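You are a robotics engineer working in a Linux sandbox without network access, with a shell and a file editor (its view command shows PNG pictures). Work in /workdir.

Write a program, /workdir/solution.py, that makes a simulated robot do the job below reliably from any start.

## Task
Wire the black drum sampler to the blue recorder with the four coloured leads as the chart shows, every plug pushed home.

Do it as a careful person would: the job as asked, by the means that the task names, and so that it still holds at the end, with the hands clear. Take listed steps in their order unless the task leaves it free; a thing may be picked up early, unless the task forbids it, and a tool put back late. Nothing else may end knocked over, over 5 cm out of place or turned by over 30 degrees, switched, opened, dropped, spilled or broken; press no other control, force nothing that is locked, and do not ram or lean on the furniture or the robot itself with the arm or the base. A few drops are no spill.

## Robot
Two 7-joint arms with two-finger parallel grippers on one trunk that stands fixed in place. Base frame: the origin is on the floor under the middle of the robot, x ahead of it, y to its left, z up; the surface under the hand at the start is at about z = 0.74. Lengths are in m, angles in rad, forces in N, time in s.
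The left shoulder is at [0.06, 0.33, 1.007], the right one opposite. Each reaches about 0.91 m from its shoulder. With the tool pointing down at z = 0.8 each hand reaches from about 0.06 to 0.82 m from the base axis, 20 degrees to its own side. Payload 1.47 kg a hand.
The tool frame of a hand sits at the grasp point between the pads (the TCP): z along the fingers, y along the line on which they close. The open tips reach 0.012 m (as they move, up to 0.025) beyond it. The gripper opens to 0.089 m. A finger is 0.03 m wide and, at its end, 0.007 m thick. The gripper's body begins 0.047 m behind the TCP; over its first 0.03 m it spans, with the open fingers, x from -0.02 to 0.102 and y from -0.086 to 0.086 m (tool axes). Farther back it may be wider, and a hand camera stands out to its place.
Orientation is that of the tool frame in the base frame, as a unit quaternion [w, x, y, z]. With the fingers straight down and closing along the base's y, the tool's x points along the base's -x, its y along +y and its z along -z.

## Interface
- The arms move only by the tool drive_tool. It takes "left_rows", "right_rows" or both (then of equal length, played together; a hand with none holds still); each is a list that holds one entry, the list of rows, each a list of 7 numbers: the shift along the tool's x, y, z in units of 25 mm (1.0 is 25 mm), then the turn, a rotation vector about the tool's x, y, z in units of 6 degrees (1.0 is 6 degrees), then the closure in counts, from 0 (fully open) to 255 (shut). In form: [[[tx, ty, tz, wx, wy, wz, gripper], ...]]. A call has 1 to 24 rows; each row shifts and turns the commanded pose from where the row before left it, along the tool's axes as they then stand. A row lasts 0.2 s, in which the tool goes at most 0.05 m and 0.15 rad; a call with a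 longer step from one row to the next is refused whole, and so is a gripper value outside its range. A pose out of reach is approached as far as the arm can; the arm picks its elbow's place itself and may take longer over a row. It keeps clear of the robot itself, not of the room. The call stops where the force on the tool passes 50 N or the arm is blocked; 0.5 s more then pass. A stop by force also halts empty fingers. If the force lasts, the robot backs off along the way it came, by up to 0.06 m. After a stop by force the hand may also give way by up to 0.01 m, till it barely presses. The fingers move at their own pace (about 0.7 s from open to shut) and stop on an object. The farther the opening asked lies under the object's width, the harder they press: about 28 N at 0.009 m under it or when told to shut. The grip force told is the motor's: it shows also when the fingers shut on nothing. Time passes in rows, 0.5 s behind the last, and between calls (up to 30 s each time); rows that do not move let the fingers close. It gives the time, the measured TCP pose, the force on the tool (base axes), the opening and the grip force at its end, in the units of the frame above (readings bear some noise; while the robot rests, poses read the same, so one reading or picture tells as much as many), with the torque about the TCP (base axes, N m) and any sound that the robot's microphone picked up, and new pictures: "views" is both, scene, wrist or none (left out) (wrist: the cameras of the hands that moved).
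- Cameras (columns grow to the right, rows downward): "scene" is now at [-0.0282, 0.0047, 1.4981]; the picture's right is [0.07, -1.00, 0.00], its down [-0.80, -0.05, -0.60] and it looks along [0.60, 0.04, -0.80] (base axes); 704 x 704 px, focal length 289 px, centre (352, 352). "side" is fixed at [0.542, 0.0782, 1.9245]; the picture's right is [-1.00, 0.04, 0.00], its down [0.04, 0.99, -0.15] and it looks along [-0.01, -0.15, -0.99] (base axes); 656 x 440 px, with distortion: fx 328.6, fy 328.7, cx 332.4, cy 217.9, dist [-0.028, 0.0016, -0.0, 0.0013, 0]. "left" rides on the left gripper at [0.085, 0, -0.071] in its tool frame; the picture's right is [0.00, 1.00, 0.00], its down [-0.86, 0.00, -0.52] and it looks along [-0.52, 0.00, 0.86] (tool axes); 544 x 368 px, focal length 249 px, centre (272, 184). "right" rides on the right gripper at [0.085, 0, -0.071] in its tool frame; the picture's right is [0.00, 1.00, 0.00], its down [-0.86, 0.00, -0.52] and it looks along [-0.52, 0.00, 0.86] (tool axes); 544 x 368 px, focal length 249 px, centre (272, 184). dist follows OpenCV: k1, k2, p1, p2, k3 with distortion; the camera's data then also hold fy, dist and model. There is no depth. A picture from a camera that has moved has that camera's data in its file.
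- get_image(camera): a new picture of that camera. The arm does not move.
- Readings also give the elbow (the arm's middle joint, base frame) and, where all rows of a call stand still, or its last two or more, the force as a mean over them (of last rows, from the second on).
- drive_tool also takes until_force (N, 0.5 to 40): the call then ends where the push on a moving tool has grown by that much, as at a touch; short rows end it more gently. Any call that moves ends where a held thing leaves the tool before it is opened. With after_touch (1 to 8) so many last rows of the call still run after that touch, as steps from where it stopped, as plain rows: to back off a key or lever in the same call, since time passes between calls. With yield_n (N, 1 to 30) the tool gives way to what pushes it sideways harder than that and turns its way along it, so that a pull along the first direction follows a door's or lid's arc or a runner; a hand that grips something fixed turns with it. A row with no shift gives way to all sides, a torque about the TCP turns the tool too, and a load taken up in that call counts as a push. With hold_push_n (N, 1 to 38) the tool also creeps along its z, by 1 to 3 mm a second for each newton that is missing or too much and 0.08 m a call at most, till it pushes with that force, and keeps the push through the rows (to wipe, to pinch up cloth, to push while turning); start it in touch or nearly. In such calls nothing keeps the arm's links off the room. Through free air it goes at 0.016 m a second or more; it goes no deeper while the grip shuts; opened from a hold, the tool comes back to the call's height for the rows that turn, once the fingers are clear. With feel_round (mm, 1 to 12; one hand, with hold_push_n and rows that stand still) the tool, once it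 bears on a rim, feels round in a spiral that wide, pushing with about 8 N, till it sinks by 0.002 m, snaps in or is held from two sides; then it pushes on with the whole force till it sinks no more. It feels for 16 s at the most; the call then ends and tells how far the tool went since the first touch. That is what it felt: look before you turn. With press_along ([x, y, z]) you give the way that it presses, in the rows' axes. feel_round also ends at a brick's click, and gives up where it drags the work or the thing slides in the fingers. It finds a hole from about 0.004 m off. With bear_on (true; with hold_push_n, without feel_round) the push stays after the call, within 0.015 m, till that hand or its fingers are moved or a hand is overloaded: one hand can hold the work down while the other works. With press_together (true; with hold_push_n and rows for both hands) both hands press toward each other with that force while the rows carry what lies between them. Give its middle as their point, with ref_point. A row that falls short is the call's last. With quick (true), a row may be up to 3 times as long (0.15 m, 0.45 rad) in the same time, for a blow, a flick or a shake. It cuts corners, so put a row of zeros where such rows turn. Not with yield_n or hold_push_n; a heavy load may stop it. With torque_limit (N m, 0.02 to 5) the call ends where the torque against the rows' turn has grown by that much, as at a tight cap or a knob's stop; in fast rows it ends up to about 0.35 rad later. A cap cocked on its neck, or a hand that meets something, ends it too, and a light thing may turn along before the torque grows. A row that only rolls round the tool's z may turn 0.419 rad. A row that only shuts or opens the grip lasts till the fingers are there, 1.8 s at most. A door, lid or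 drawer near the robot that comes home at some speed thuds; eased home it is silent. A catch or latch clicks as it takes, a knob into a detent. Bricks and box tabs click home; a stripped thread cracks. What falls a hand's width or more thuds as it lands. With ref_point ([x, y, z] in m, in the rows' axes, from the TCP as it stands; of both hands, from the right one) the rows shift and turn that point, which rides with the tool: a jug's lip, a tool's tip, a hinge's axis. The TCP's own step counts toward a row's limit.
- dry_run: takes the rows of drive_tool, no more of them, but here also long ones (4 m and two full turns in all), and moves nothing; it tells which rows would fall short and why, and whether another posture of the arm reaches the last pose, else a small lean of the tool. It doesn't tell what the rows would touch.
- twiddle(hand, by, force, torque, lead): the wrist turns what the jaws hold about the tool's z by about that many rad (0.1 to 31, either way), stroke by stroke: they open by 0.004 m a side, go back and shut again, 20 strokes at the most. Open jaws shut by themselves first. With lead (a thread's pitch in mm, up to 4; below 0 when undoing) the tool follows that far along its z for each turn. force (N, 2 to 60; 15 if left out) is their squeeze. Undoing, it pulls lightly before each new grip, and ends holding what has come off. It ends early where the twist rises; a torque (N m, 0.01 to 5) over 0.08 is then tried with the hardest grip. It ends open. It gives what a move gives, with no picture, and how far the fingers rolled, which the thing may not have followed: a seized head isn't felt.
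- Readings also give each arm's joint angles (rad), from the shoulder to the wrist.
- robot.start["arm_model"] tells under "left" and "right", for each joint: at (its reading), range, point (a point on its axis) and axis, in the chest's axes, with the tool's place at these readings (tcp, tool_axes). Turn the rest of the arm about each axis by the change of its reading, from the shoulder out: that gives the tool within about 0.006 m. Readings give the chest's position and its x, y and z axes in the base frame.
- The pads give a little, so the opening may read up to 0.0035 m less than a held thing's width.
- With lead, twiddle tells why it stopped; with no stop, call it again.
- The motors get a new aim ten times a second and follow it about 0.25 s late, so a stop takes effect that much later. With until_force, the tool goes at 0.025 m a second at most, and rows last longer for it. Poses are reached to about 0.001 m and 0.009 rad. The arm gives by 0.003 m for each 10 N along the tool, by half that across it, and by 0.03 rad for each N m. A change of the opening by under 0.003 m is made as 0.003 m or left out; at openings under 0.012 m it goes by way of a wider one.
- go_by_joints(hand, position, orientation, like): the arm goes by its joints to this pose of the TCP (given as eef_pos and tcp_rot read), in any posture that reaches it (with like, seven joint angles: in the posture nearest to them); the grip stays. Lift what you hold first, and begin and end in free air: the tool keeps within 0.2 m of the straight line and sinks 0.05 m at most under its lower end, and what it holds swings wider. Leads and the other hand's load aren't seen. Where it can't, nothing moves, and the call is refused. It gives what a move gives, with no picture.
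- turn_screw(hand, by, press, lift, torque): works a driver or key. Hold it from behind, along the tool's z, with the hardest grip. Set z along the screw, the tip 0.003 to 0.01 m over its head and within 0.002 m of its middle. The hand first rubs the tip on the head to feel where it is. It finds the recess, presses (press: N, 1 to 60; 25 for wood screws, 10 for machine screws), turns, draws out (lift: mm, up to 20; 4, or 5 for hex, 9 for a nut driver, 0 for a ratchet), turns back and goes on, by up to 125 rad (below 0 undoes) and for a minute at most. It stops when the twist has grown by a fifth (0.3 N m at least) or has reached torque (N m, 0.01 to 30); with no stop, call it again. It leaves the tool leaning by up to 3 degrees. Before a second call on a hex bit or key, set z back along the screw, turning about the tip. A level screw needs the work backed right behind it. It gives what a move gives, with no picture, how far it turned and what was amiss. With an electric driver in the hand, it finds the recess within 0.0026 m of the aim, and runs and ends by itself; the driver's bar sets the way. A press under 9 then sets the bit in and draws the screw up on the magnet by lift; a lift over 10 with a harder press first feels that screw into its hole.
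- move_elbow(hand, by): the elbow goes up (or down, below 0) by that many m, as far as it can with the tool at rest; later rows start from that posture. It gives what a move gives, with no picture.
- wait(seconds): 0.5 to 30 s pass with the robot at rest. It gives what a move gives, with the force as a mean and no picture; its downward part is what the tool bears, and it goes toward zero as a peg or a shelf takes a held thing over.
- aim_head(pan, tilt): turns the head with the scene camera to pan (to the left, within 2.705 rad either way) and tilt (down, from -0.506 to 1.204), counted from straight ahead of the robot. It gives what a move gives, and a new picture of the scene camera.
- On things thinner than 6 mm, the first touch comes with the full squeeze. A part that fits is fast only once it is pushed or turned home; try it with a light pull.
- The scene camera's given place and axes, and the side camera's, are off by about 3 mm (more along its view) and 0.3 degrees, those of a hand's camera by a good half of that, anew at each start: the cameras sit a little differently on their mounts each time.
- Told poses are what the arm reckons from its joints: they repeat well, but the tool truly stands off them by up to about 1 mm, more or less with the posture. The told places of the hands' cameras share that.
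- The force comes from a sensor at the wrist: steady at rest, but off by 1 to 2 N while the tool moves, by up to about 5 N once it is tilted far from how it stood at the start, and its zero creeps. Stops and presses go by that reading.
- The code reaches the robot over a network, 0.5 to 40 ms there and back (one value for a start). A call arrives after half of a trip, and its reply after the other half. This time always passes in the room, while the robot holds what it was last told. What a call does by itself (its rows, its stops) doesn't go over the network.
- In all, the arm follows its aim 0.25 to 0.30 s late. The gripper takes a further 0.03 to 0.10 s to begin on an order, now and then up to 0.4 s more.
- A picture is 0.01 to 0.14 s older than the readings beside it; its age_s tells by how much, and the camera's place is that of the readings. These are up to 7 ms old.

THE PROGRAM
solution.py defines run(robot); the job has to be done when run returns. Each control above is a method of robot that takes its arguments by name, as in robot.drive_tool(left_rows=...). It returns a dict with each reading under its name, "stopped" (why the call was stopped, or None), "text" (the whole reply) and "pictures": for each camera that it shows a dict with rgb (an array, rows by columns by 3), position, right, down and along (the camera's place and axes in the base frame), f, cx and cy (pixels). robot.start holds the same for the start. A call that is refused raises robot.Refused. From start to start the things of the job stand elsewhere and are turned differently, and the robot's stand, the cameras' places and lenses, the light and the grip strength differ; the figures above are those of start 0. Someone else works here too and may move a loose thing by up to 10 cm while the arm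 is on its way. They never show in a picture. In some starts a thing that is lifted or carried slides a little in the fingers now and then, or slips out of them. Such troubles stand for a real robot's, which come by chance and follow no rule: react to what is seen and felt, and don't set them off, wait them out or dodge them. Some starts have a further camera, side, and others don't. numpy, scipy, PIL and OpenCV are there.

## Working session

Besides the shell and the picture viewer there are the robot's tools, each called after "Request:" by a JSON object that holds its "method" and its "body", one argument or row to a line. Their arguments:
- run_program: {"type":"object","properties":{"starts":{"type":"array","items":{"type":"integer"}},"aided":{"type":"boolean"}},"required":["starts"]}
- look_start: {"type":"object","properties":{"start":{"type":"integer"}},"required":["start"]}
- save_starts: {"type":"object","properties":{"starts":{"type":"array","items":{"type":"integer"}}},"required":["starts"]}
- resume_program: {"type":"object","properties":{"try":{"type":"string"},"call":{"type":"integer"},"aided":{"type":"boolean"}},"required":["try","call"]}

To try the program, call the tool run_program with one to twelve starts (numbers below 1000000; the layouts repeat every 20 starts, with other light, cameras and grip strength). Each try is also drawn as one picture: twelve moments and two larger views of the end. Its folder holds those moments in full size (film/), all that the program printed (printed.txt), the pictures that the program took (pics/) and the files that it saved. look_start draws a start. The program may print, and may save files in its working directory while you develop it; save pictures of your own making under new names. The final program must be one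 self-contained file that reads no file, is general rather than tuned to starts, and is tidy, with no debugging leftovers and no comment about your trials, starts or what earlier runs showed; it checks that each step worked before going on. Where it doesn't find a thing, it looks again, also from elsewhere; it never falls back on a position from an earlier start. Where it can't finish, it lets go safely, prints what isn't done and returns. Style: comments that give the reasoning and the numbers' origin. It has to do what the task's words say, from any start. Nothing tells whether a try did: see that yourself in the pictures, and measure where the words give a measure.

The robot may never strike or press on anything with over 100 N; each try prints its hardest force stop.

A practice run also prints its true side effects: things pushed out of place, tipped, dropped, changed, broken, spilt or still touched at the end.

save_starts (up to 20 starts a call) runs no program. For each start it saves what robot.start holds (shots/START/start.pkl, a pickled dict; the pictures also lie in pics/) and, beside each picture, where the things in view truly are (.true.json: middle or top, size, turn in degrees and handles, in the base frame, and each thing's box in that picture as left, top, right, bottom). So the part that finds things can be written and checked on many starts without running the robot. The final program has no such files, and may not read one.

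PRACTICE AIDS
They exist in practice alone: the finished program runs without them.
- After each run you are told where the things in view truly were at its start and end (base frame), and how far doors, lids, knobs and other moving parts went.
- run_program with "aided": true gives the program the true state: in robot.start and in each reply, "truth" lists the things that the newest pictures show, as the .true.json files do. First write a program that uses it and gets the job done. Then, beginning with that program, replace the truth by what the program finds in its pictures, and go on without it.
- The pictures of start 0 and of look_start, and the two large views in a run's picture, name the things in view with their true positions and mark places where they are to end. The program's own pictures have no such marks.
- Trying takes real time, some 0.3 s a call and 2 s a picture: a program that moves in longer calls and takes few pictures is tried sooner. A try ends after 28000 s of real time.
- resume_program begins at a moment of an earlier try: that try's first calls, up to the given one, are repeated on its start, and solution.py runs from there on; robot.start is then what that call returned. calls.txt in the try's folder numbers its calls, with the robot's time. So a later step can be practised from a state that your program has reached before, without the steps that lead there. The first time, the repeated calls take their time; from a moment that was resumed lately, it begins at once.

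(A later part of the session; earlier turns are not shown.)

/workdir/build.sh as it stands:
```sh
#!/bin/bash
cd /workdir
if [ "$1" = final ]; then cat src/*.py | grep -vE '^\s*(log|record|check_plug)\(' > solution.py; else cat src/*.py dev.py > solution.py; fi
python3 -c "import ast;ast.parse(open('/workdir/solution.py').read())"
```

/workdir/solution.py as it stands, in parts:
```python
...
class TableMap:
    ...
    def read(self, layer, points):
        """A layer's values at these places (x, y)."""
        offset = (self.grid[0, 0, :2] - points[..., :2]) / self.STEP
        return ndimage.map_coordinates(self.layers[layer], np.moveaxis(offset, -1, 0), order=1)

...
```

```bash
cd /workdir && sed -n 860,1270p solution.py
```

```text
class Bench:
    """The boxes, the chart's wiring and the plugs, as last seen."""

    def __init__(self, hands):
        self.hands = hands
        self.middle = None    # between the two panels
        self.panels = {}      # by hand and box: each hand goes by what its own camera saw
        self.wiring = None
        self.solids = []      # boxes and chart
        self.sill = None
        self.loose = []       # plugs on the table
        self.home = set()     # (colour, box) of the plugs that are in

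    def jack(self, hand, colour, box):
        """Where this lead's jack is on a box, and the box's yaw."""
        panel = self.panels[hand][box]
        return np.array([*panel.jack(self.wiring[colour][box])[:2], JACK_Z]), panel.yaw

    def open_boxes(self, colour):
        return [box for box in BOXES if (colour, box) not in self.home]

    def anchor(self, colour):
        """The tail of this lead's plug that is in; None if none is."""
        boxes = [box for box in BOXES if (colour, box) in self.home]
        return self.jack(self.hands[0], colour, boxes[0])[0] - BARREL_END * X if boxes else None

    def plugged(self, cord):
        """The plugs that are in, with this much of their cords, which stand out stiffly at first."""
        return [block(*self.jack(self.hands[0], colour, box), (-BARREL_END - cord, 0), (-0.008, 0.008), (-0.008, 0.008))
                for colour, box in self.home]

    def other_plugs(self, plug):
        return [p.solid() for p in self.loose if p is not plug] + self.plugged(0.025)

    def known(self, colour):
        """The clearest loose plugs of a lead, as many as it should have."""
        plugs = sorted((p for p in self.loose if p.colour == colour), key=lambda p: -p.score)
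        return plugs[:len(self.open_boxes(colour))]

    def update(self, hand):
        """Takes a picture and brings the loose plugs up to date with it; returns its map."""
        view = hand.look()
        table = TableMap(view, view.on_level(view.centre, PLUG_Z), 0.64, 0.64,
                         self.solids + self.plugged(0.005) + hand.fingers())
        seen = [plug for plug in table.plugs() if self.open_boxes(plug.colour)]
        self.loose = seen + [plug for plug in self.loose if self.open_boxes(plug.colour) and not table.shows(plug)
                             and all(np.linalg.norm(plug.middle - new.middle) > 0.02 for new in seen)]
        return table

    def route(self, start, end):
        """From one pose to another, over the boxes and in front of the chart."""
        over = [shifted(p, max(SAFE_Z - p[0][2], 0) * Z) for p in (start, end)]
        if clearance(over, LOOK_GAP, self.solids) < 0.02:
            over[1:1] = [shifted(p, min(self.middle[0] - 0.05 - p[0][0], 0) * X) for p in over]
        return over + [end]

    def fits(self, grip, path, others, room, plug_room=0.0):
        """Whether the hand can go there with so much room to boxes, chart and sill, and miss the other plugs."""
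        return (all(grip.hand.may_reach(pose) for pose in path)
                and clearance(path, grip.gap, [*self.solids, self.sill]) > room
                and clearance(path[:1], grip.gap, others) > plug_room)

    def among_cords(self, colour, point):
        """Whether other leads hang about this place: they spread 0.05 beyond the outermost jacks."""
        return abs(point[1] - self.middle[1]) < 0.215 and any(other != colour for other, _ in self.home)

    def clutter(self, grip, colour, table, point, yaw, spare=0.0):
        """How much of other leads lies, or hangs, where the fingers come down, or so far to either side."""
        heights = np.arange(0, JACK_Z - PLUG_Z, 0.009) if self.among_cords(colour, point) else [0]
        points = [point + aside * heading(yaw + np.pi / 2) + height * Z
                  for aside in {-spare, 0, spare} for height in heights]
        return table.clutter(colour, np.array(points), yaw + grip.skew, grip.radius + 0.001, grip.gap / 2 + 0.008)

    def edge_room(self, point):
        """How far a point lies inside the table."""
        return min(point[0] - self.middle[0] + FRONT_EDGE, self.middle[1] + LEFT_EDGE - point[1])

    def nearer_first(self, point):
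        return sorted(self.hands, key=lambda hand: -hand.side * (point[1] - self.middle[1]))

    def carry_path(self, hand, start, hold, colour, box, roll):
        """From a grip on the table to just before the jack: up, back, across in front of the boxes, down."""
        jack, yaw = self.jack(hand, colour, box)
        ready = jack - (PLUG_LENGTH - GRIP_AT + READY) * heading(yaw)
        # A lead's first plug keeps close to the boxes, lest its loop go over the table's edge and pull
        # the other plug after it.  The second one crosses with its pin behind the plugs that are in.
        lane = self.middle[0] - (0.09 if len(self.open_boxes(colour)) == 2 else 0.125)
        lifted = shifted(start, (CARRY_Z - PLUG_Z) * Z)
        back = shifted(lifted, min(lane - lifted[0][0], 0) * X)
        over = hold.tool(np.array([lane, ready[1], CARRY_Z]), yaw, roll)
        return [lifted, back, over, hold.tool(ready + 0.015 * Z, yaw, roll), hold.tool(ready, yaw, roll)]

    def insertions(self, plug, box, clutter, spare=0.0, others=None):
        """The ways in which one hand may take a plug by its barrel and push it home, the plainest first."""
        others = self.other_plugs(plug) if others is None else others
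        point = plug.at(GRIP_AT)
        ways = sorted(itertools.product((0, 0.2, -0.2, 0.4, -0.4), (0, 0.14, 0.28)), key=lambda w: abs(w[0]) + w[1])
        for hand, (skew, pitch) in itertools.product(self.nearer_first(point), ways):
            grip = Grip(hand, BARREL_R, skew, pitch)
            pose = grip.pose(point, plug.yaw)
            if (not self.fits(grip, [pose, shifted(pose, HOVER * Z)], others, 0.006 + spare)
                    or self.clutter(grip, plug.colour, plug.table, point, plug.yaw, spare) > clutter):
                continue
            # Leaning toward its own shoulder, a hand reaches farther across.
            for roll in (0.0, -0.25 * hand.side, -0.5 * hand.side):
                path = self.carry_path(hand, pose, Hold(pitch, pose, point), plug.colour, box, roll)
                pushed = shifted(path[-1], (READY + PIN_LENGTH + 0.01) * X)
                if hand.may_reach(pushed) and self.fits(grip, path, [], 0.004):
                    yield Insertion(plug, grip, point, plug.yaw, [pose, *path, pushed], box, roll)
                    break

    def handles(self, plug, clutter):
        """Among other cords only the barrel will do: it is so thick that the fingers pinch nothing else."""
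        barrel = Handle(0.0, BARREL_R, plug.at(GRIP_AT), plug.yaw)
        if clutter > CLEAR:
            return [barrel]
        cord = [Handle(length, CORD_R, point, yaw)
                for length, point, yaw in plug.table.cord(plug.colour, plug.at(0), plug.yaw)]
        return [barrel, Handle(0.0, PIN_R, plug.at(PIN_AT), plug.yaw), *cord]

    def grips(self, plug, handle, clutter):
        """The plainest grips on a handle that have room."""
        _, radius, point, yaw = handle
        skews = (0, 0.35, -0.35, 0.7, -0.7) if radius == CORD_R else (0, 0.35, -0.35)
        # Close to a box, the gripper's body has to lean away from it.  The fingers then reach the table
        # with one corner only, which would miss the short pin.
        leans = [(0, 0.14)] if radius == PIN_R else [(0, 0.14), (-0.4, 0.4)]
        hands = self.nearer_first(point)
        grips = (Grip(hand, radius, skew + flip, pitch) for pitches in leans
                 for skew, flip, pitch, hand in itertools.product(skews, (0, np.pi), pitches, hands))
        others = self.other_plugs(plug)
        roomy = (grip for grip in grips if self.clutter(grip, plug.colour, plug.table, point, yaw) <= clutter
                 and self.fits(grip, [grip.pose(point, yaw)], others, 0.008))
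        return list(itertools.islice(roomy, 8)) if self.edge_room(point) > FINGER_HALF / 2 else []

    def leeway(self, colour, handle):
        """How far a handle may go from the lead's plug that is in, with 0.06 of cord left for its bends."""
        return max(CORD_LENGTH - handle.behind - 0.06, np.linalg.norm(handle.point - self.anchor(colour)))

    def drawing(self, plug, handle, grips, shift, turn):
        """The plan, if there is one, in which one of these grips moves the handle so."""
        _, _, point, yaw = handle
        # Cords that lie on the table are passed just over them, those that hang at carrying height.
        high = any(self.among_cords(plug.colour, point + part * shift) for part in (0, 0.5, 1))
        lift = (CARRY_Z - PLUG_Z if high else DRAW_LIFT) * Z
        for grip in grips:
            start, end = grip.pose(point, yaw), grip.pose(point + shift, yaw + turn)
            path = [start, shifted(start, lift), shifted(end, lift), end, shifted(end, HOVER * Z)]
            if self.fits(grip, path, [], 0.006) and clearance(path, grip.gap, self.plugged(0.0)) > 0:
                yield Draw(plug, grip, point, yaw, path, plug.moved(point, shift, turn).middle)
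                break

    def draws(self, plug, box, clutter):
        """The ways to draw a plug to where it can be taken; short ways, and grips close to the plug, first.

        The cord is stiff and the plug slides easily, so it goes along much as if it were fixed to the
        fingers.  That holds for any way within 0.05 of the plug, and for a pull up to 0.2 from it.
        """
        others, anchor = self.other_plugs(plug), self.anchor(plug.colour)
        options = []
        for handle in self.handles(plug, clutter):
            near = handle.behind < 0.05
            grips = self.grips(plug, handle, clutter) if handle.behind < 0.2 else []
            if not grips:
                continue
            # The costs count as lengths of way.  A pull is better than a push, an upright hand than a leaning one.
            cost = 0.5 * handle.behind + (0.06 if abs(grips[0].pitch) > 0.2 else 0)
            pull = bearing(handle.point - plug.middle) if handle.behind else plug.yaw
            options += [(cost + length + 0.07 * abs(turn) + 0.02 * abs(way),
                         handle, grips, length * heading(pull + way), turn)
                        for length in (0.04, 0.07, 0.1, 0.14, 0.18, 0.23)
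                        for way in (np.arange(-5, 7) * np.pi / 6 if near else np.arange(-2, 3) * 0.3)
                        for turn in ((0, 0.8, -0.8, 1.6, -1.6) if near else (0,))]
        options.sort(key=lambda option: option[0])
        # The plug's new place is only a guess, so it should have room to spare.
        for spare, (_, handle, grips, shift, turn) in itertools.product((0.018, 0.006), options):
            drawn, end = plug.moved(handle.point, shift, turn), handle.point + shift
            # Nothing comes within 0.05 of the table's edge, or gets farther back or out than the leads lie.
            if (min(map(self.edge_room, (end, drawn.at(0), drawn.at(BARREL_END)))) < 0.05
                    or drawn.middle[0] - self.middle[0] > 0.2 or abs(drawn.middle[1] - self.middle[1]) > 0.42
                    or anchor is not None and np.linalg.norm(end - anchor) > self.leeway(plug.colour, handle)):
                continue
            swept = np.array([plug.moved(handle.point, part * shift, part * turn).at(along)
                              for part in np.linspace(0.2, 1, 9) for along in np.linspace(0, PLUG_LENGTH, 5)])
            if (all(solid.distance(swept) > 0 for solid in self.solids + others)
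                    and any(self.insertions(drawn, box, CLEAR, spare, others))):
                yield from self.drawing(plug, handle, grips, shift, turn)

    def hauls(self, plug, _box, clutter):
        """The ways to pull a lead toward the open table beside the boxes, however its plug may then lie.

        With one plug in, the cord is also followed from that end; so the loose one needn't be seen.
        """
        colour, anchor = plug.colour, self.anchor(plug.colour)
        handles = self.handles(plug, clutter) if plug.score else []
        if anchor is not None:
            # The first 0.15 of it hang in the air.
            handles += [Handle(CORD_LENGTH - length, CORD_R, point, yaw)
                        for length, point, yaw in plug.table.cord(colour, anchor, 0.0) if length > 0.15]
        side = np.sign((plug.middle if anchor is None else anchor)[1] - self.middle[1])
        spot = np.array([self.middle[0] - 0.09, self.middle[1] + 0.36 * side, PLUG_Z])
        for handle in sorted(handles, key=lambda handle: handle.behind):
            end = spot
            if anchor is not None:
                end = anchor + (spot - anchor) * min(self.leeway(colour, handle) / np.linalg.norm(spot - anchor), 1)
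            shift = (end - handle.point) * (1, 1, 0)
            grips = self.grips(plug, handle, min(clutter, CLEAR) if handle.behind else clutter)
            for turn in np.clip(-plug.yaw, -1.6, 1.6) * np.array([1, 0.5, 0] if handle.behind < 0.05 else [0]):
                if np.linalg.norm(shift) + 0.07 * abs(turn) > 0.05:
                    yield from self.drawing(plug, handle, grips, shift, turn)

    def hoists(self, plug, _box, clutter):
        """The ways to bring up a plug that isn't seen, and whose cord runs over the table's front edge.

        Drawn along the table, it would slide back.  So the cord is taken at the edge, lifted, swung over
        the plug that is in, and laid down toward the open table.  If the barrel catches under the edge,
        the slack is laid down there and then; the next lift clears it.
        """
        anchor = self.anchor(plug.colour)
        side = np.sign(anchor[1] - self.middle[1])
        ways = np.array([(-1, 0.2 * side, 1), (0.15, 0.3 * side, 1), (0.1, side, 0.8), (-0.15, side, 0)])
        for inside in (0.012, 0.035):
            at_edge = np.array([self.middle[0] - FRONT_EDGE + inside, anchor[1], PLUG_Z])
            point, yaw = plug.table.cord_near(plug.colour, at_edge, 0.0, 0.25)
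            if point is None:
                continue
            # The cord's bends at the plug and at the fingers take up 0.04 of it.
            radius = min(np.linalg.norm(point - anchor) - 0.04, 0.18)
            arc = anchor + radius * ways / np.linalg.norm(ways, axis=1, keepdims=True)
            # Even a taut cord lets the fingers rise straight to a little over the jack's height.
            shifts = [0.055 * Z, *(arc - point)]
            for grip in self.grips(plug, Handle(0.0, CORD_R, point, yaw), clutter):
                start, end = grip.pose(point, yaw), grip.pose(arc[-1], yaw)
                path = [start, *(shifted(start, shift) for shift in shifts), end, shifted(end, HOVER * Z)]
                if self.fits(grip, path, [], 0.006) and clearance(path, grip.gap, self.plugged(0.0)) > 0:
                    yield Draw(plug, grip, point, yaw, path, anchor - 0.08 * X)
                    break

# ---------------------------------------------------------------------------------------------
# The job

SNAG = 8             # ends a carry; the force reads up to 2 N off in motion, and more as the tool leans
MOST_PUSH = 42       # one more step then reaches the 45 N that a push fit may need; the robot stops at 50 N
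BY_TOUCH = 3         # after so many setbacks with a lead, a doubtful picture no longer holds the hand back
MOST_SETBACKS = 24   # for one lead; after each third of them, the other leads get their turn


class Job:
    def __init__(self, robot):
        self.robot = robot
        self.hands = [Hand(robot, "left"), Hand(robot, "right")]
        self.bench = Bench(self.hands)
        self.setbacks = dict.fromkeys(COLOURS, 0)
        self.last_seen = {}      # by colour: where to begin looking for a plug
        self.tries = 0           # at gripping, since a plug was last carried
        self.failed = []         # plans whose grip went wrong
        self.missed = []         # plugs that didn't show from close by
        self.seated = {}         # by (colour, box): the hand that put the plug in, and its pose for a plug at home

    # -- moving about

    def use(self, hand):
        """Only one hand is over the table at a time."""
        for other in self.hands:
            if other is not hand:
                other.go_to_rest()

    def travel(self, hand, pose):
        self.use(hand)
        hand.move(*self.bench.route(hand.pose, pose))

    def can_go(self, hand, *path):
        """Whether a hand reaches these poses; if not from its present posture, then from its rest."""
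        self.use(hand)
        while not hand.reaches(self.bench.route(hand.pose, path[0]) + list(path[1:])):
            if hand.resting:
                return False
            hand.go_to_rest()
        return True

    def visit(self, hand, pose):
        """Goes to a pose to look from; False if the hand can't."""
        if not self.can_go(hand, pose):
            return False
        try:
            self.travel(hand, pose)
        except Trouble:
            return False
        return True

    def look_down(self, hand, spot, height, turn=0.0):
        """Brings a hand over a spot.  Its picture then shows about 0.1 before and behind it, clear of the fingers."""
        spot = np.array([*spot[:2], height])
        yaw = hand.side * (max(hand.side * bearing(spot - hand.shoulder), 0) + turn)
        # Where the hand can't get over the spot, it looks at it from farther back.
        for pitch, back in ((-0.15, 0.0), (0.15, 0.08), (0.35, 0.16)):
            pose = spot - back * heading(yaw), tool_rotation(yaw, pitch)
            roomy = clearance([pose], LOOK_GAP, self.bench.solids) > 0.03
            if roomy and hand.may_reach(pose) and self.visit(hand, pose):
                hand.open_to(LOOK_GAP)
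                return True
        return False

    # -- the boxes and the chart

    def locate_boxes(self):
        for pan, tilt in ((0.0, 0.85), (-0.4, 0.85), (0.4, 0.85), (0.0, 0.6), (0.0, 1.1)):
            recorder = find_recorder(View(self.robot.aim_head(pan=pan, tilt=tilt)["pictures"]["scene"]))
            if recorder is not None:
                return recorder + BOX_SPACING / 2 * Y
        raise Trouble("the recorder was not found")

    def measure_panels(self, hand):
        """Fits both panels to two or more of this hand's pictures; returns the writing on them."""
        bench = self.bench
        sightings = {box: [] for box in BOXES}
        places = (0.09, 0.07, 0.115), (0.09, -0.07, 0.115), (0.12, 0.11, 0.13), (0.12, -0.11, 0.13), (0.07, 0.0, 0.10)
        for back, aside, up in places:
            if all(sightings.values()) and len({view for seen in sightings.values() for view, _ in seen}) >= 2:
                break
            if self.visit(hand, (bench.middle + (-back, hand.side * aside, up), tool_rotation(0, 0.35))):
                view = hand.look()
                for box, pixels in find_jack_rows(view, bench.middle).items():
                    sightings[box].append((view, pixels))
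        if not all(sightings.values()):
            raise Trouble("the jacks were not found")
        panels = bench.panels[hand] = {box: fit_panel(seen) for box, seen in sightings.items()}
        bench.middle = np.mean([panel.middle for panel in panels.values()], axis=0)
        return {box: panel_labels(min((view for view, _ in sightings[box]),
                                      key=lambda view: abs(view.position[1] - panel.middle[1])), panel)
                for box, panel in panels.items()}

    def survey(self):
        bench = self.bench
        for hand in self.hands:
            hand.go_to_rest()
        bench.middle = self.locate_boxes()
        writings = [self.measure_panels(hand) for hand in self.hands[::-1]]
        # The chart stands behind the sampler; the hand looks over the box's top.
        places = (0.10, 0.0, 0.295, 0.75), (0.07, -0.05, 0.25, 0.85), (0.14, 0.05, 0.25, 0.9), (0.14, -0.1, 0.3, 0.75)
        for hand, (back, aside, up, pitch) in itertools.product(self.hands, places):
            sampler = bench.panels[hand]["sampler"]
            if not self.visit(hand, (sampler.middle + (-back, aside, up), tool_rotation(0, pitch))):
                continue
            view = hand.look()
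            for labels in writings[::-1]:
                chart = read_chart(view, sampler.middle + (0.215, 0, 0.12), labels)
                if chart:
                    bench.wiring, bars = chart
                    bench.solids = [*map(box_solid, bench.panels[hand].values()), chart_solid(bars, sampler.yaw)]
                    bench.sill = block(bench.middle * (1, 1, 0), 0.0, (SILL_EDGE, 1), (-1, 1), (TABLE_Z, SILL_TOP))
                    return
        raise Trouble("the chart could not be read")

    # -- finding plugs

    def search(self, hand, spot, height=0.98, turn=0.0):
        """Looks for plugs round a spot; returns the picture's map, or None."""
        return self.bench.update(hand) if self.look_down(hand, spot, height, turn) else None

    def find(self, colour):
        """The loose plugs of a lead.  Looks round for them, the second time from lower down and askew."""
        bench = self.bench
        likely = self.last_seen.get(colour, bench.middle)
        looks = [(bench.nearer_first(likely)[0], likely)] if colour in self.last_seen else []
        for hand in bench.nearer_first(likely):
            spots = [bench.middle + (x, hand.side * y, 0)
                     for x, y in ((-0.14, 0.17), (-0.10, 0.38), (0.05, 0.27), (0.15, 0.38), (-0.14, 0.0))]
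            looks += [(hand, spot) for spot in sorted(spots, key=lambda spot: np.linalg.norm(spot - likely))]
        for count, ((height, turn), (hand, spot)) in enumerate(itertools.product(((0.98, 0.0), (0.92, 0.7)), looks)):
            # After three looks one plug will do: its hidden mate may well come out when it is moved.
            if len(bench.known(colour)) >= (len(bench.open_boxes(colour)) if count < 3 else 1):
                break
            self.search(hand, spot, height, turn)
        if bench.known(colour):
            return bench.known(colour)
        # The plug is buried, or hangs over the table's edge.  Its cord has to do, from the other end on.
        self.setbacks[colour] += 2
        anchor = bench.anchor(colour)
        table = None if anchor is None else self.search(bench.nearer_first(anchor)[0], anchor - 0.08 * X)
        if table is None:
            raise Trouble("no plug was found")
        return [Plug(colour, anchor - 0.15 * X, np.pi, table)]

    def look_closely(self, plan):
        """Goes over a planned grip and looks again: things get moved, and cords drag each other along.

        Returns the point to grip and the tool's pose for it.
        """
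        bench, grip, colour = self.bench, plan.grip, plan.plug.colour
        self.travel(grip.hand, shifted(plan.path[0], HOVER * Z))
        grip.hand.open_to(LOOK_GAP)
        table = bench.update(grip.hand)
        self.last_seen[colour] = plan.plug.middle
        bench.loose = [p for p in bench.loose if p is not plan.plug]
        if grip.radius == CORD_R:
            point, yaw, others = table.cord_near(colour, plan.point, plan.yaw, 0.014)[0], plan.yaw, []
        else:
            plug = next((p for p in bench.loose if p.table is table and p.colour == colour
                         and np.linalg.norm(p.middle - plan.plug.middle) < 0.02
                         and abs(wrap(p.yaw - plan.yaw)) < 0.25), None)
            if plug is None:
                # Glare may hide a plug from this one place.  Found there anew from elsewhere, it is there.
                again = any(np.linalg.norm(plan.plug.middle - p.middle) < 0.008 for p in self.missed)
                self.missed.append(plan.plug)
                if not again or plan.plug.score < 0.6:
                    raise Moved
                plug = plan.plug
            point, yaw, others = plug.at(PIN_AT if grip.radius == PIN_R else GRIP_AT), plug.yaw, bench.other_plugs(plug)
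```

```bash
cd /workdir && sed -n 1270,1669p solution.py
```

```text
            point, yaw, others = plug.at(PIN_AT if grip.radius == PIN_R else GRIP_AT), plug.yaw, bench.other_plugs(plug)
        # Less room is asked than in planning, so that a millimetre doesn't upset the plan.
        if point is None or not bench.fits(grip, [grip.pose(point, yaw)], others, 0.002, -0.004):
            raise Moved
        planned = bench.clutter(grip, colour, plan.plug.table, plan.point, plan.yaw)
        found = bench.clutter(grip, colour, table, point, yaw)
        if planned <= CLEAR < found - 0.02 and self.setbacks[colour] < BY_TOUCH:
            self.failed.append(plan)
            raise Moved
        # From here on, both plugs of the lead get moved.
        bench.loose = [p for p in bench.loose if p.colour != colour]
        return point, grip.pose(point, yaw)

    # -- gripping

    def pinch(self, grip, pose, highest):
        """Comes down round something, feels for the table and shuts the fingers just over it.

        They may come to stand this high at most.  Returns how high they stood.
        """
        hand = grip.hand
        hand.open_to(grip.gap)
        hand.move(shifted(pose, HOVER * Z), step=0.02)
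        hand.move(shifted(pose, 0.021 * Z), step=0.02, until_force=SNAG)
        hand.settle(shifted(pose, 0.021 * Z))
        hand.feel(-0.016 * Z, 3, 0.004)
        if not hand.stopped:
            hand.feel(-0.012 * Z, 2.5, 0.0008)
        felt = hand.pose[0][2] - pose[0][2]
        if not hand.stopped or felt > highest:
            raise Trouble("the fingers did not get down to the table")
        hand.move(shifted(hand.pose, grip.radius / 7 * Z))
        hand.open_to(0.0)
        return felt

    def let_go(self, hand):
        """Opens no more than it must, and rises.  A cord that has caught on a finger gets slack to drop off."""
        if hand.closure == 255:
            hand.open_to(max(hand.gap + 0.01, 0.024))
        for gap in (0.05, 0.01, 0.07):
            if hand.pose[0][2] < SAFE_Z:
                hand.feel((SAFE_Z + 0.002 - hand.pose[0][2]) * Z, SNAG, 0.01)
            if hand.pose[0][2] >= SAFE_Z:
                break
            hand.feel((-0.02, np.clip(self.bench.middle[1] - hand.pose[0][1], -0.03, 0.03), -0.02), 5, 0.01)
            hand.open_to(gap)

    def put_back(self, hand, trail):
        """Lays a held plug down where it was taken from, going back the way it came."""
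        for pose in trail[::-1]:
            if not hand.empty():
                hand.drive(hand.rows([pose], 0.02, 0.12), until_force=SNAG)
                if hand.stopped:
                    break
        if not hand.empty():
            hand.feel((trail[0][0][2] - 0.002 - hand.pose[0][2]) * Z, 3, 0.004)

    # -- drawing a plug into the open

    def draw_out(self, plan):
        hand = plan.grip.hand
        _, pose = self.look_closely(plan)
        self.failed.append(plan)
        # For this it will do if a finger stands on another cord.
        self.pinch(plan.grip, pose, 0.007)
        if hand.empty():
            raise Trouble("the fingers shut on nothing")
        offset = hand.pose[0] - plan.path[0][0]
        # Under 5 N no plug comes out of its jack.  One that stays caught in another cord is worth some risk of that.
        pull = 5 if self.setbacks[plan.plug.colour] < MOST_SETBACKS / 3 else 10
        hand.drive(hand.rows([shifted(pose, offset) for pose in plan.path[1:-2]], 0.02, 0.1), until_force=pull)
        if not hand.stopped:
            self.failed.clear()
            self.last_seen[plan.plug.colour] = plan.end
        hand.feel((pose[0][2] + 0.004 - hand.pose[0][2]) * Z, 3, 0.004)
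        self.let_go(hand)

    # -- putting a plug in

    def aim(self, hand, hold, colour, jack, yaw):
        """Checks in a picture how the plug sits in the fingers, and sets its pin before the ring."""
        view, (tail, forward), aside = hand.look(), hold.plug(hand.pose), hand.pose[1][:, 1]
        seen = measure_plug(view, tail, forward, aside, colour)
        ring = ring_over_pin(view, jack, yaw)
        # A plug that has sunk in the fingers with its pin up looks only a little longer, but far back.
        if seen is None or abs(seen[1]) > 0.012 or seen[1] - seen[0] > 0.0075:
            # If fresh grips look no better, the light is to blame: touch and the snap have to do.
            if self.setbacks[colour] >= BY_TOUCH:
                return
            raise Trouble("the plug doesn't sit straight in the fingers")
        slide, stretch, offset = seen
        position, rotation = hand.pose
        if ring is not None:
            # Plug and ring lie in one picture, so the camera's error drops out of their distance.
            error = (ring - tail - PLUG_LENGTH * forward) @ aside - offset
            position = position + np.clip(error, -0.004, 0.004) * aside
        # The camera's own error makes up to 3 mm of slide and 4.5 mm of stretch, and a plug that sits high
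        # or low shows more slide than stretch.  The rest is a tilt: seen at 45 degrees, a plug looks
        # shorter by the height that its barrel's front lies under its tail.
        if abs(stretch) > max(0.0045, abs(slide)):
            # Leaning back farther than this, the fingers would meet the box's top edge.
            tilt = max(-stretch / BARREL_END, -0.14 - hold.pitch)
            levelled = rotation @ Rotation.from_rotvec(-tilt * Y).as_matrix()
            position, rotation = position + (rotation - levelled) @ hold.point, levelled
            hold.pitch += tilt
        hold.point += (slide - np.clip(slide, -0.003, 0.003)) * forward @ hand.pose[1]
        hand.settle((position, rotation))

    def press(self, hand, way, done, unloaded):
        """Pushes in short steps till the plug snaps home; or else, at the most push or when done(push)
        says so, eases off again.  Tells whether it snapped.

        The arm bends under the push and would wedge the pin, so each step also gives way to the
        load across the jack, at about the arm's own 3 N a millimetre.
        """
        def push():
            return (unloaded - hand.force) @ way

        def step(length):
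            across = hand.force - unloaded + push() * way
            return hand.drive(hand.rows([shifted(hand.pose, length * way + across / 3000)], 0.002, 1))

        for _ in range(25):
            if push() > MOST_PUSH or done(push()):
                break
            if step(0.003):
                # On till the barrel bears on the panel; at that stop the hand gives way by itself.
                hand.feel(0.012 * way, 6, 0.0015)
                return True
        for _ in range(10):
            if push() > 4:
                step(-0.004)
        return False

    def push_in(self, hand, hold, jack, yaw):
        """Pushes the held plug into its jack; tells whether it snapped home."""
        way, ready, unloaded = heading(yaw), hand.pose, hand.force

        def depth():
            tail, forward = hold.plug(hand.pose)
            return (tail + PLUG_LENGTH * forward - jack) @ way

        def done(push):
            # The depth is good to 4 mm, and the first 17 mm of a jack take under 8 N.  At 6 mm past
            # home the fingers have slid along the barrel and are about to meet the panel.
            return (push > 12 and depth() < 0.012) or depth() > PIN_LENGTH + 0.006

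        hand.feel((READY + 0.012) * way, 5, 0.002)
        snapped = self.press(hand, way, done, unloaded)
        if not snapped and depth() < 0.012:
            snapped = hand.drive([[0, 0, 0, 0, 0, 0, hand.closure]] * 4, hold_push_n=10, feel_round=4,
                                 press_along=(hand.pose[1].T @ way).tolist())
            # A pin that has found the hole runs through the easy part at once.  If the hand has gone
            # less far, the plug has only turned in the fingers, and a hard push would lever it out.
            if not snapped and depth() > 0.016:
                snapped = self.press(hand, way, done, unloaded)
        if not snapped and (depth() < 0.016 or not self.held_in_jack(hand, way)):
            # A pin that holds the hand back with more than the easy part's 8 N is in after all.
            hand.drive(hand.rows([ready], 0.005, 0.06), until_force=20)
            if depth() < 0.004:
                raise Trouble("the pin did not find the jack")
        return snapped

    def held_in_jack(self, hand, way):
        """A pin that is in resists a nudge to the side."""
        start = hand.pose
        hand.feel(0.005 * np.cross(Z, way), 4, 0.001)
        held = bool(hand.stopped)
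        hand.move(start)
        return held

    def withdraw(self, hand):
        """Leaves a plug in its jack: opens less than the jacks' pitch allows, and backs away."""
        hand.open_to(0.024)
        hand.move(shifted(hand.pose, -0.035 * hand.pose[1][:, 2]), step=0.02)

    def put_in(self, plan):
        bench, hand, colour = self.bench, plan.grip.hand, plan.plug.colour
        point, pose = self.look_closely(plan)
        self.failed.append(plan)
        # The arm's reckoning is good to 1 mm; a cord under a finger makes 4 mm.
        felt = self.pinch(plan.grip, pose, 0.0025)
        if not hand.holds_barrel():
            raise Trouble("the fingers did not shut on the barrel alone")
        self.tries, self.failed, self.missed = 0, [], []
        hold = Hold(plan.grip.pitch, hand.pose, np.array([*point[:2], PLUG_Z + felt]))
        jack, yaw = bench.jack(hand, colour, plan.box)
        trail = [hand.pose]
        try:
            for pose in bench.carry_path(hand, hand.pose, hold, colour, plan.box, plan.roll):
                hand.move(pose, until_force=SNAG)
                trail.append(pose)
                if not hand.holds_barrel():
                    raise Trouble("the plug has slipped")
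            hand.settle(trail[-1])
            self.aim(hand, hold, colour, jack, yaw)
            ready = hand.pose
            snapped = self.push_in(hand, hold, jack, yaw)
        except Trouble:
            if hand.empty():
                self.last_seen[colour] = hand.pose[0]
            self.put_back(hand, trail)
            raise
        bench.home.add((colour, plan.box))
        # The cord draws the other plug back with it, about as far as the panels.
        self.last_seen[colour] = np.array([min(point[0], bench.middle[0]), point[1], PLUG_Z])
        self.seated[colour, plan.box] = hand, shifted(ready, (READY + PIN_LENGTH) * heading(yaw))
        self.withdraw(hand)
        if not snapped:
            self.press_home(colour, plan.box, 0.008)

    # -- making sure

    def press_home(self, colour, box, out):
        """Presses a plug that stands out by about so much.  The fingers shut on its relief and bear on
        the barrel's shoulder, so nothing rests on their friction."""
        bench, (hand, home) = self.bench, self.seated[colour, box]
        way = heading(bench.jack(hand, colour, box)[1])
        behind = GRIP_AT - RELIEF_END + FINGER_HALF
        pose = shifted(home, -(behind + out + 0.003) * way)
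        above = shifted(pose, -0.04 * pose[1][:, 2])
        self.travel(hand, above)
        hand.open_to(0.024)
        hand.settle(above)
        hand.move(pose, until_force=5)
        hand.open_to(0.0)
        for _ in range(2):
            if hand.holds_barrel():
                hand.open_to(0.024)
                hand.move(shifted(hand.pose, -0.012 * way), step=0.005)
                hand.open_to(0.0)
        if hand.empty():
            bench.home.remove((colour, box))
            self.last_seen[colour] = pose[0]
            raise Trouble("the plug has come out of its jack")

        def short():
            return (home[0] - hand.pose[0]) @ way - behind

        # The fingers' place at home is known to 5 mm; farther on they would be riding up the barrel.
        unloaded = hand.force
        hand.feel((short() + 0.006) * way, 5, 0.002)
        stuck = not self.press(hand, way, lambda _: short() < -0.006, unloaded) and short() > 0.006
        self.withdraw(hand)
        if stuck:
            raise Trouble("the plug would not go home")

    def doubtful(self, hand, box):
        """The plugs of a box that aren't seen to be home, with how far they seem to stand out."""
        bench = self.bench
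        unsure = {colour: 0.004 for colour in COLOURS if (colour, box) in bench.home}
        colours = list(unsure)
        for height, turn in ((0.93, 0.0), (0.95, 0.4)):
            if not unsure or not self.look_down(hand, bench.panels[hand][box].middle, height, turn):
                continue
            view, out = hand.look(), {}
            for colour in colours:
                jack, yaw = bench.jack(hand, colour, box)
                way = heading(yaw)
                seen = measure_plug(view, jack - BARREL_END * way, way, np.cross(Z, way), colour)
                if seen is not None:
                    # Of the two edges that are measured, the one that looks worse.
                    out[colour] = abs(seen[1]) / 2 - seen[0]
            # The camera's error, up to 3 mm, is the same for all plugs in the picture.
            bias = np.clip(np.quantile(list(out.values()) or [0], 0.34, method="lower"), -0.003, 0.003)
            unsure.update({colour: out[colour] - bias for colour in unsure if colour in out})
            # Plugs that are home differ by up to 2 mm in this measure.
            unsure = {colour: far for colour, far in unsure.items() if far > 0.0022}
        return unsure

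    # -- the order of things

    def next_plugs(self, colour):
        """The lead's loose plugs, the one to be handled first in front; and the box for it.

        The inner plug goes first, to the nearer box.  The other one then stays out on the open
        table, away from the cords that hang before the boxes.  But a plug that its cord could pull
        over the table's edge doesn't wait, and one that lies among hanging cords does.
        """
        bench = self.bench
        plugs, boxes = self.find(colour), bench.open_boxes(colour)
        side = np.sign(np.mean([p.middle[1] for p in plugs]) - bench.middle[1])
        plugs.sort(key=lambda p: (min(bench.edge_room(p.at(-0.08)), 0.0), bench.among_cords(colour, p.middle),
                                  side * p.middle[1]), reverse=self.tries % 6 >= 3)
        return plugs, boxes[0] if side > 0 else boxes[-1]

    def untried(self, plan):
        return not any(type(plan) is type(other) and np.linalg.norm(plan.point - other.point) < 0.012
                       for other in self.failed)

    def choose(self, plugs, box):
        """The best plan that hasn't failed already and is in reach; or None."""
        bench = self.bench
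        kinds = [[(bench.insertions, CLEAR), (bench.draws, CLEAR)], [(bench.draws, 1)]]
        # Hauling is for when a second look has shown nothing better.
        if self.setbacks[plugs[0].colour] >= 1:
            kinds += [[(bench.hauls, CLEAR)], [(bench.hauls, 1)], [(bench.insertions, 1)]]
        # What still looks like clutter after four tries may be only glare.
        if self.tries % 5 == 4:
            kinds[0].insert(1, (bench.insertions, 1))
        # A plug that isn't seen can only be moved by its cord.
        if not plugs[0].score:
            kinds = [[(bench.hoists, CLEAR), (bench.hauls, CLEAR), (bench.hoists, 1), (bench.hauls, 1)]]
        ways = [(plug, plans, clutter) for kind in kinds for plug in plugs for plans, clutter in kind]
        for plug, plans, clutter in ways:
            for plan in itertools.islice(filter(self.untried, plans(plug, box, clutter)), 20):
                if self.can_go(plan.grip.hand, shifted(plan.path[0], HOVER * Z), *plan.path):
                    return plan
        return None

    def work_on(self, colour):
        """One step with a lead: puts a plug in, or draws it to where that can be done."""
        plugs, box = self.next_plugs(colour)
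        plan = self.choose(plugs, box)
        self.tries += plan is not None
        if isinstance(plan, Insertion):
            self.put_in(plan)
            plan.grip.hand.go_to_rest()
        elif plan:
            self.setbacks[colour] += 0.4
            self.draw_out(plan)
        else:
            # Fingers or a box may have hidden its cord: another look, each time from another side.
            plug = plugs[0]
            self.bench.loose = [p for p in self.bench.loose if p is not plug]
            self.last_seen[colour], self.failed = plug.middle, []
            turn = 0.6 * (int(self.setbacks[colour]) % 3)
            self.search(self.bench.nearer_first(plug.middle)[0], plug.at(-0.04), 0.95, turn)
            raise Trouble("no way was found to take the plug")

    def next_lead(self):
        """A half-done lead first, lest its plug be buried; then from the front and the inside, so that
        no lead is drawn through another."""
        bench = self.bench

        def rank(colour):
            places = [plug.middle for plug in bench.known(colour)] or [self.last_seen.get(colour, (np.inf, 0))]
            return (self.setbacks[colour] // (MOST_SETBACKS / 3), len(bench.open_boxes(colour)),
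                    np.mean([place[0] + abs(place[1] - bench.middle[1]) for place in places]))

        unfinished = [c for c in COLOURS if bench.open_boxes(c) and self.setbacks[c] < MOST_SETBACKS]
        return min(unfinished, key=rank, default=None)

    def recover(self):
        for hand in self.hands:
            if not hand.resting:
                self.let_go(hand)
                hand.go_to_rest()

    def wire(self):
        while colour := self.next_lead():
            try:
                self.work_on(colour)
            except Moved:
                self.setbacks[colour] += 0.3
            except (Trouble, self.robot.Refused) as trouble:
                print(f"{colour} lead: {trouble}; trying again")
                self.setbacks[colour] += 1
                self.recover()

    def make_sure(self):
        """A tug on a cord may have drawn a plug out again, so those that aren't seen to be home get
        pressed.  Returns the plugs for which that failed."""
        failed = []
        for hand, box in zip(self.hands, BOXES):
            for colour, out in self.doubtful(hand, box).items():
                try:
                    self.press_home(colour, box, out)
                except Trouble as trouble:
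                    print(f"{colour} plug at the {box}: {trouble}")
                    failed.append((colour, box))
                    self.recover()
        return failed

    def run(self):
        bench, unsure = self.bench, []
        try:
            self.survey()
            for hand, x in itertools.product(self.hands, (-0.07, 0.13)):
                self.search(hand, bench.middle + (x, hand.side * 0.33, 0))
            self.last_seen = {plug.colour: plug.middle for plug in bench.loose}
            for _ in range(3):
                self.wire()
                unsure = self.make_sure()
                if not unsure:
                    break
        except (Trouble, self.robot.Refused) as trouble:
            print(trouble)
            self.recover()
        for hand in self.hands:
            hand.go_to_rest()
        for colour, box in itertools.product(COLOURS, BOXES):
            if (colour, box) not in bench.home:
                print(f"Not done: the {colour} lead is not in the {box}.")
            elif (colour, box) in unsure:
                print(f"Not sure: the {colour} plug may not be home in the {box}.")


def run(robot):
    Job(robot).run()
```

```bash
cd /workdir && python3 - <<'E'
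import glob
for f in sorted(glob.glob('src/*.py')):
    s=open(f).read().rstrip('\n')
    s+= '\n' if f.endswith('h_job.py') else '\n\n\n'
    open(f,'w').write(s)
E
./build.sh final && grep -n -B4 '^# -----' solution.py | grep -vE '^--$' | head -60; python3 -m pyflakes solution.py 2>&1 | head; python3 - <<'E'
import re,ast
s=open('/workdir/solution.py').read()
print('triple blank', len(re.findall(r'\n\n\n\n',s)))
t=ast.parse(s)
names=set()
for n in ast.walk(t):
    if isinstance(n,(ast.FunctionDef,ast.ClassDef)): names.add(n.name)
for n in t.body:
    if isinstance(n,ast.Assign):
        for x in ast.walk(n.targets[0]):
            if isinstance(x,ast.Name): names.add(x.id)
print('unused',[n for n in names if len(re.findall(r'\b'+n+r'\b',s))<2])
calls=set(n.func.attr for n in ast.walk(t) if isinstance(n,ast.Call) and isinstance(n.func,ast.Attribute) and isinstance(n.func.value,ast.Name) and n.func.value.id in('self','bench','hand','table','grip','hold','view','plug'))
print('undefined',[c for c in calls if c not in names])
E
md5sum solution.py; cp solution.py tmp/final_b.py
```

```text
16-from scipy.optimize import least_squares
17-from scipy.spatial import ConvexHull
18-from scipy.spatial.transform import Rotation
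19-
20:# ---------------------------------------------------------------------------------------------
68-    """0 at low and beyond, 1 at high and beyond, a straight line between."""
69-    return np.clip((value - low) / (high - low), 0.0, 1.0)
70-
71-
72:# ---------------------------------------------------------------------------------------------
143-            "green": green - np.maximum(red, blue),
144-            "blue": blue - red}
145-
146-
147:# ---------------------------------------------------------------------------------------------
327-    seen = grid[int(np.mean(list(rows.values()))), int(left + length / 2)]
328-    return wiring, view.position + (seen - view.position) * BAR_LENGTH / (length * step)
329-
330-
331:# ---------------------------------------------------------------------------------------------
389-    return [Solid([position + rotation @ (x, side * y, z) for z, inner, outer in finger_sections(gap)
390-                   for x in (-FINGER_HALF, FINGER_HALF) for y in (inner, outer)]) for side in (-1, 1)]
391-
392-
393:# ---------------------------------------------------------------------------------------------
596-            kept.append(plug)
597-    return kept
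598-
599-
600:# ---------------------------------------------------------------------------------------------
661-    row, column = np.unravel_index(np.argmax(np.nan_to_num(score)), score.shape)
662-    return grid[row + half, column + half] if score[row, column] > 0.6 else None
663-
664-
665:# ---------------------------------------------------------------------------------------------
808-            self.drive(self.rows([self.rest], 0.04, 0.12))
809-        self.resting = True
810-
811-
812:# ---------------------------------------------------------------------------------------------
1099-                    yield Draw(plug, grip, point, yaw, path, anchor - 0.08 * X)
1100-                    break
1101-
1102-
1103:# ---------------------------------------------------------------------------------------------
python3.13: No module named pyflakes
triple blank 0
unused []
undefined ['max']
b7f5f8704fc3c9705d00399f8c4420a8  solution.py
```

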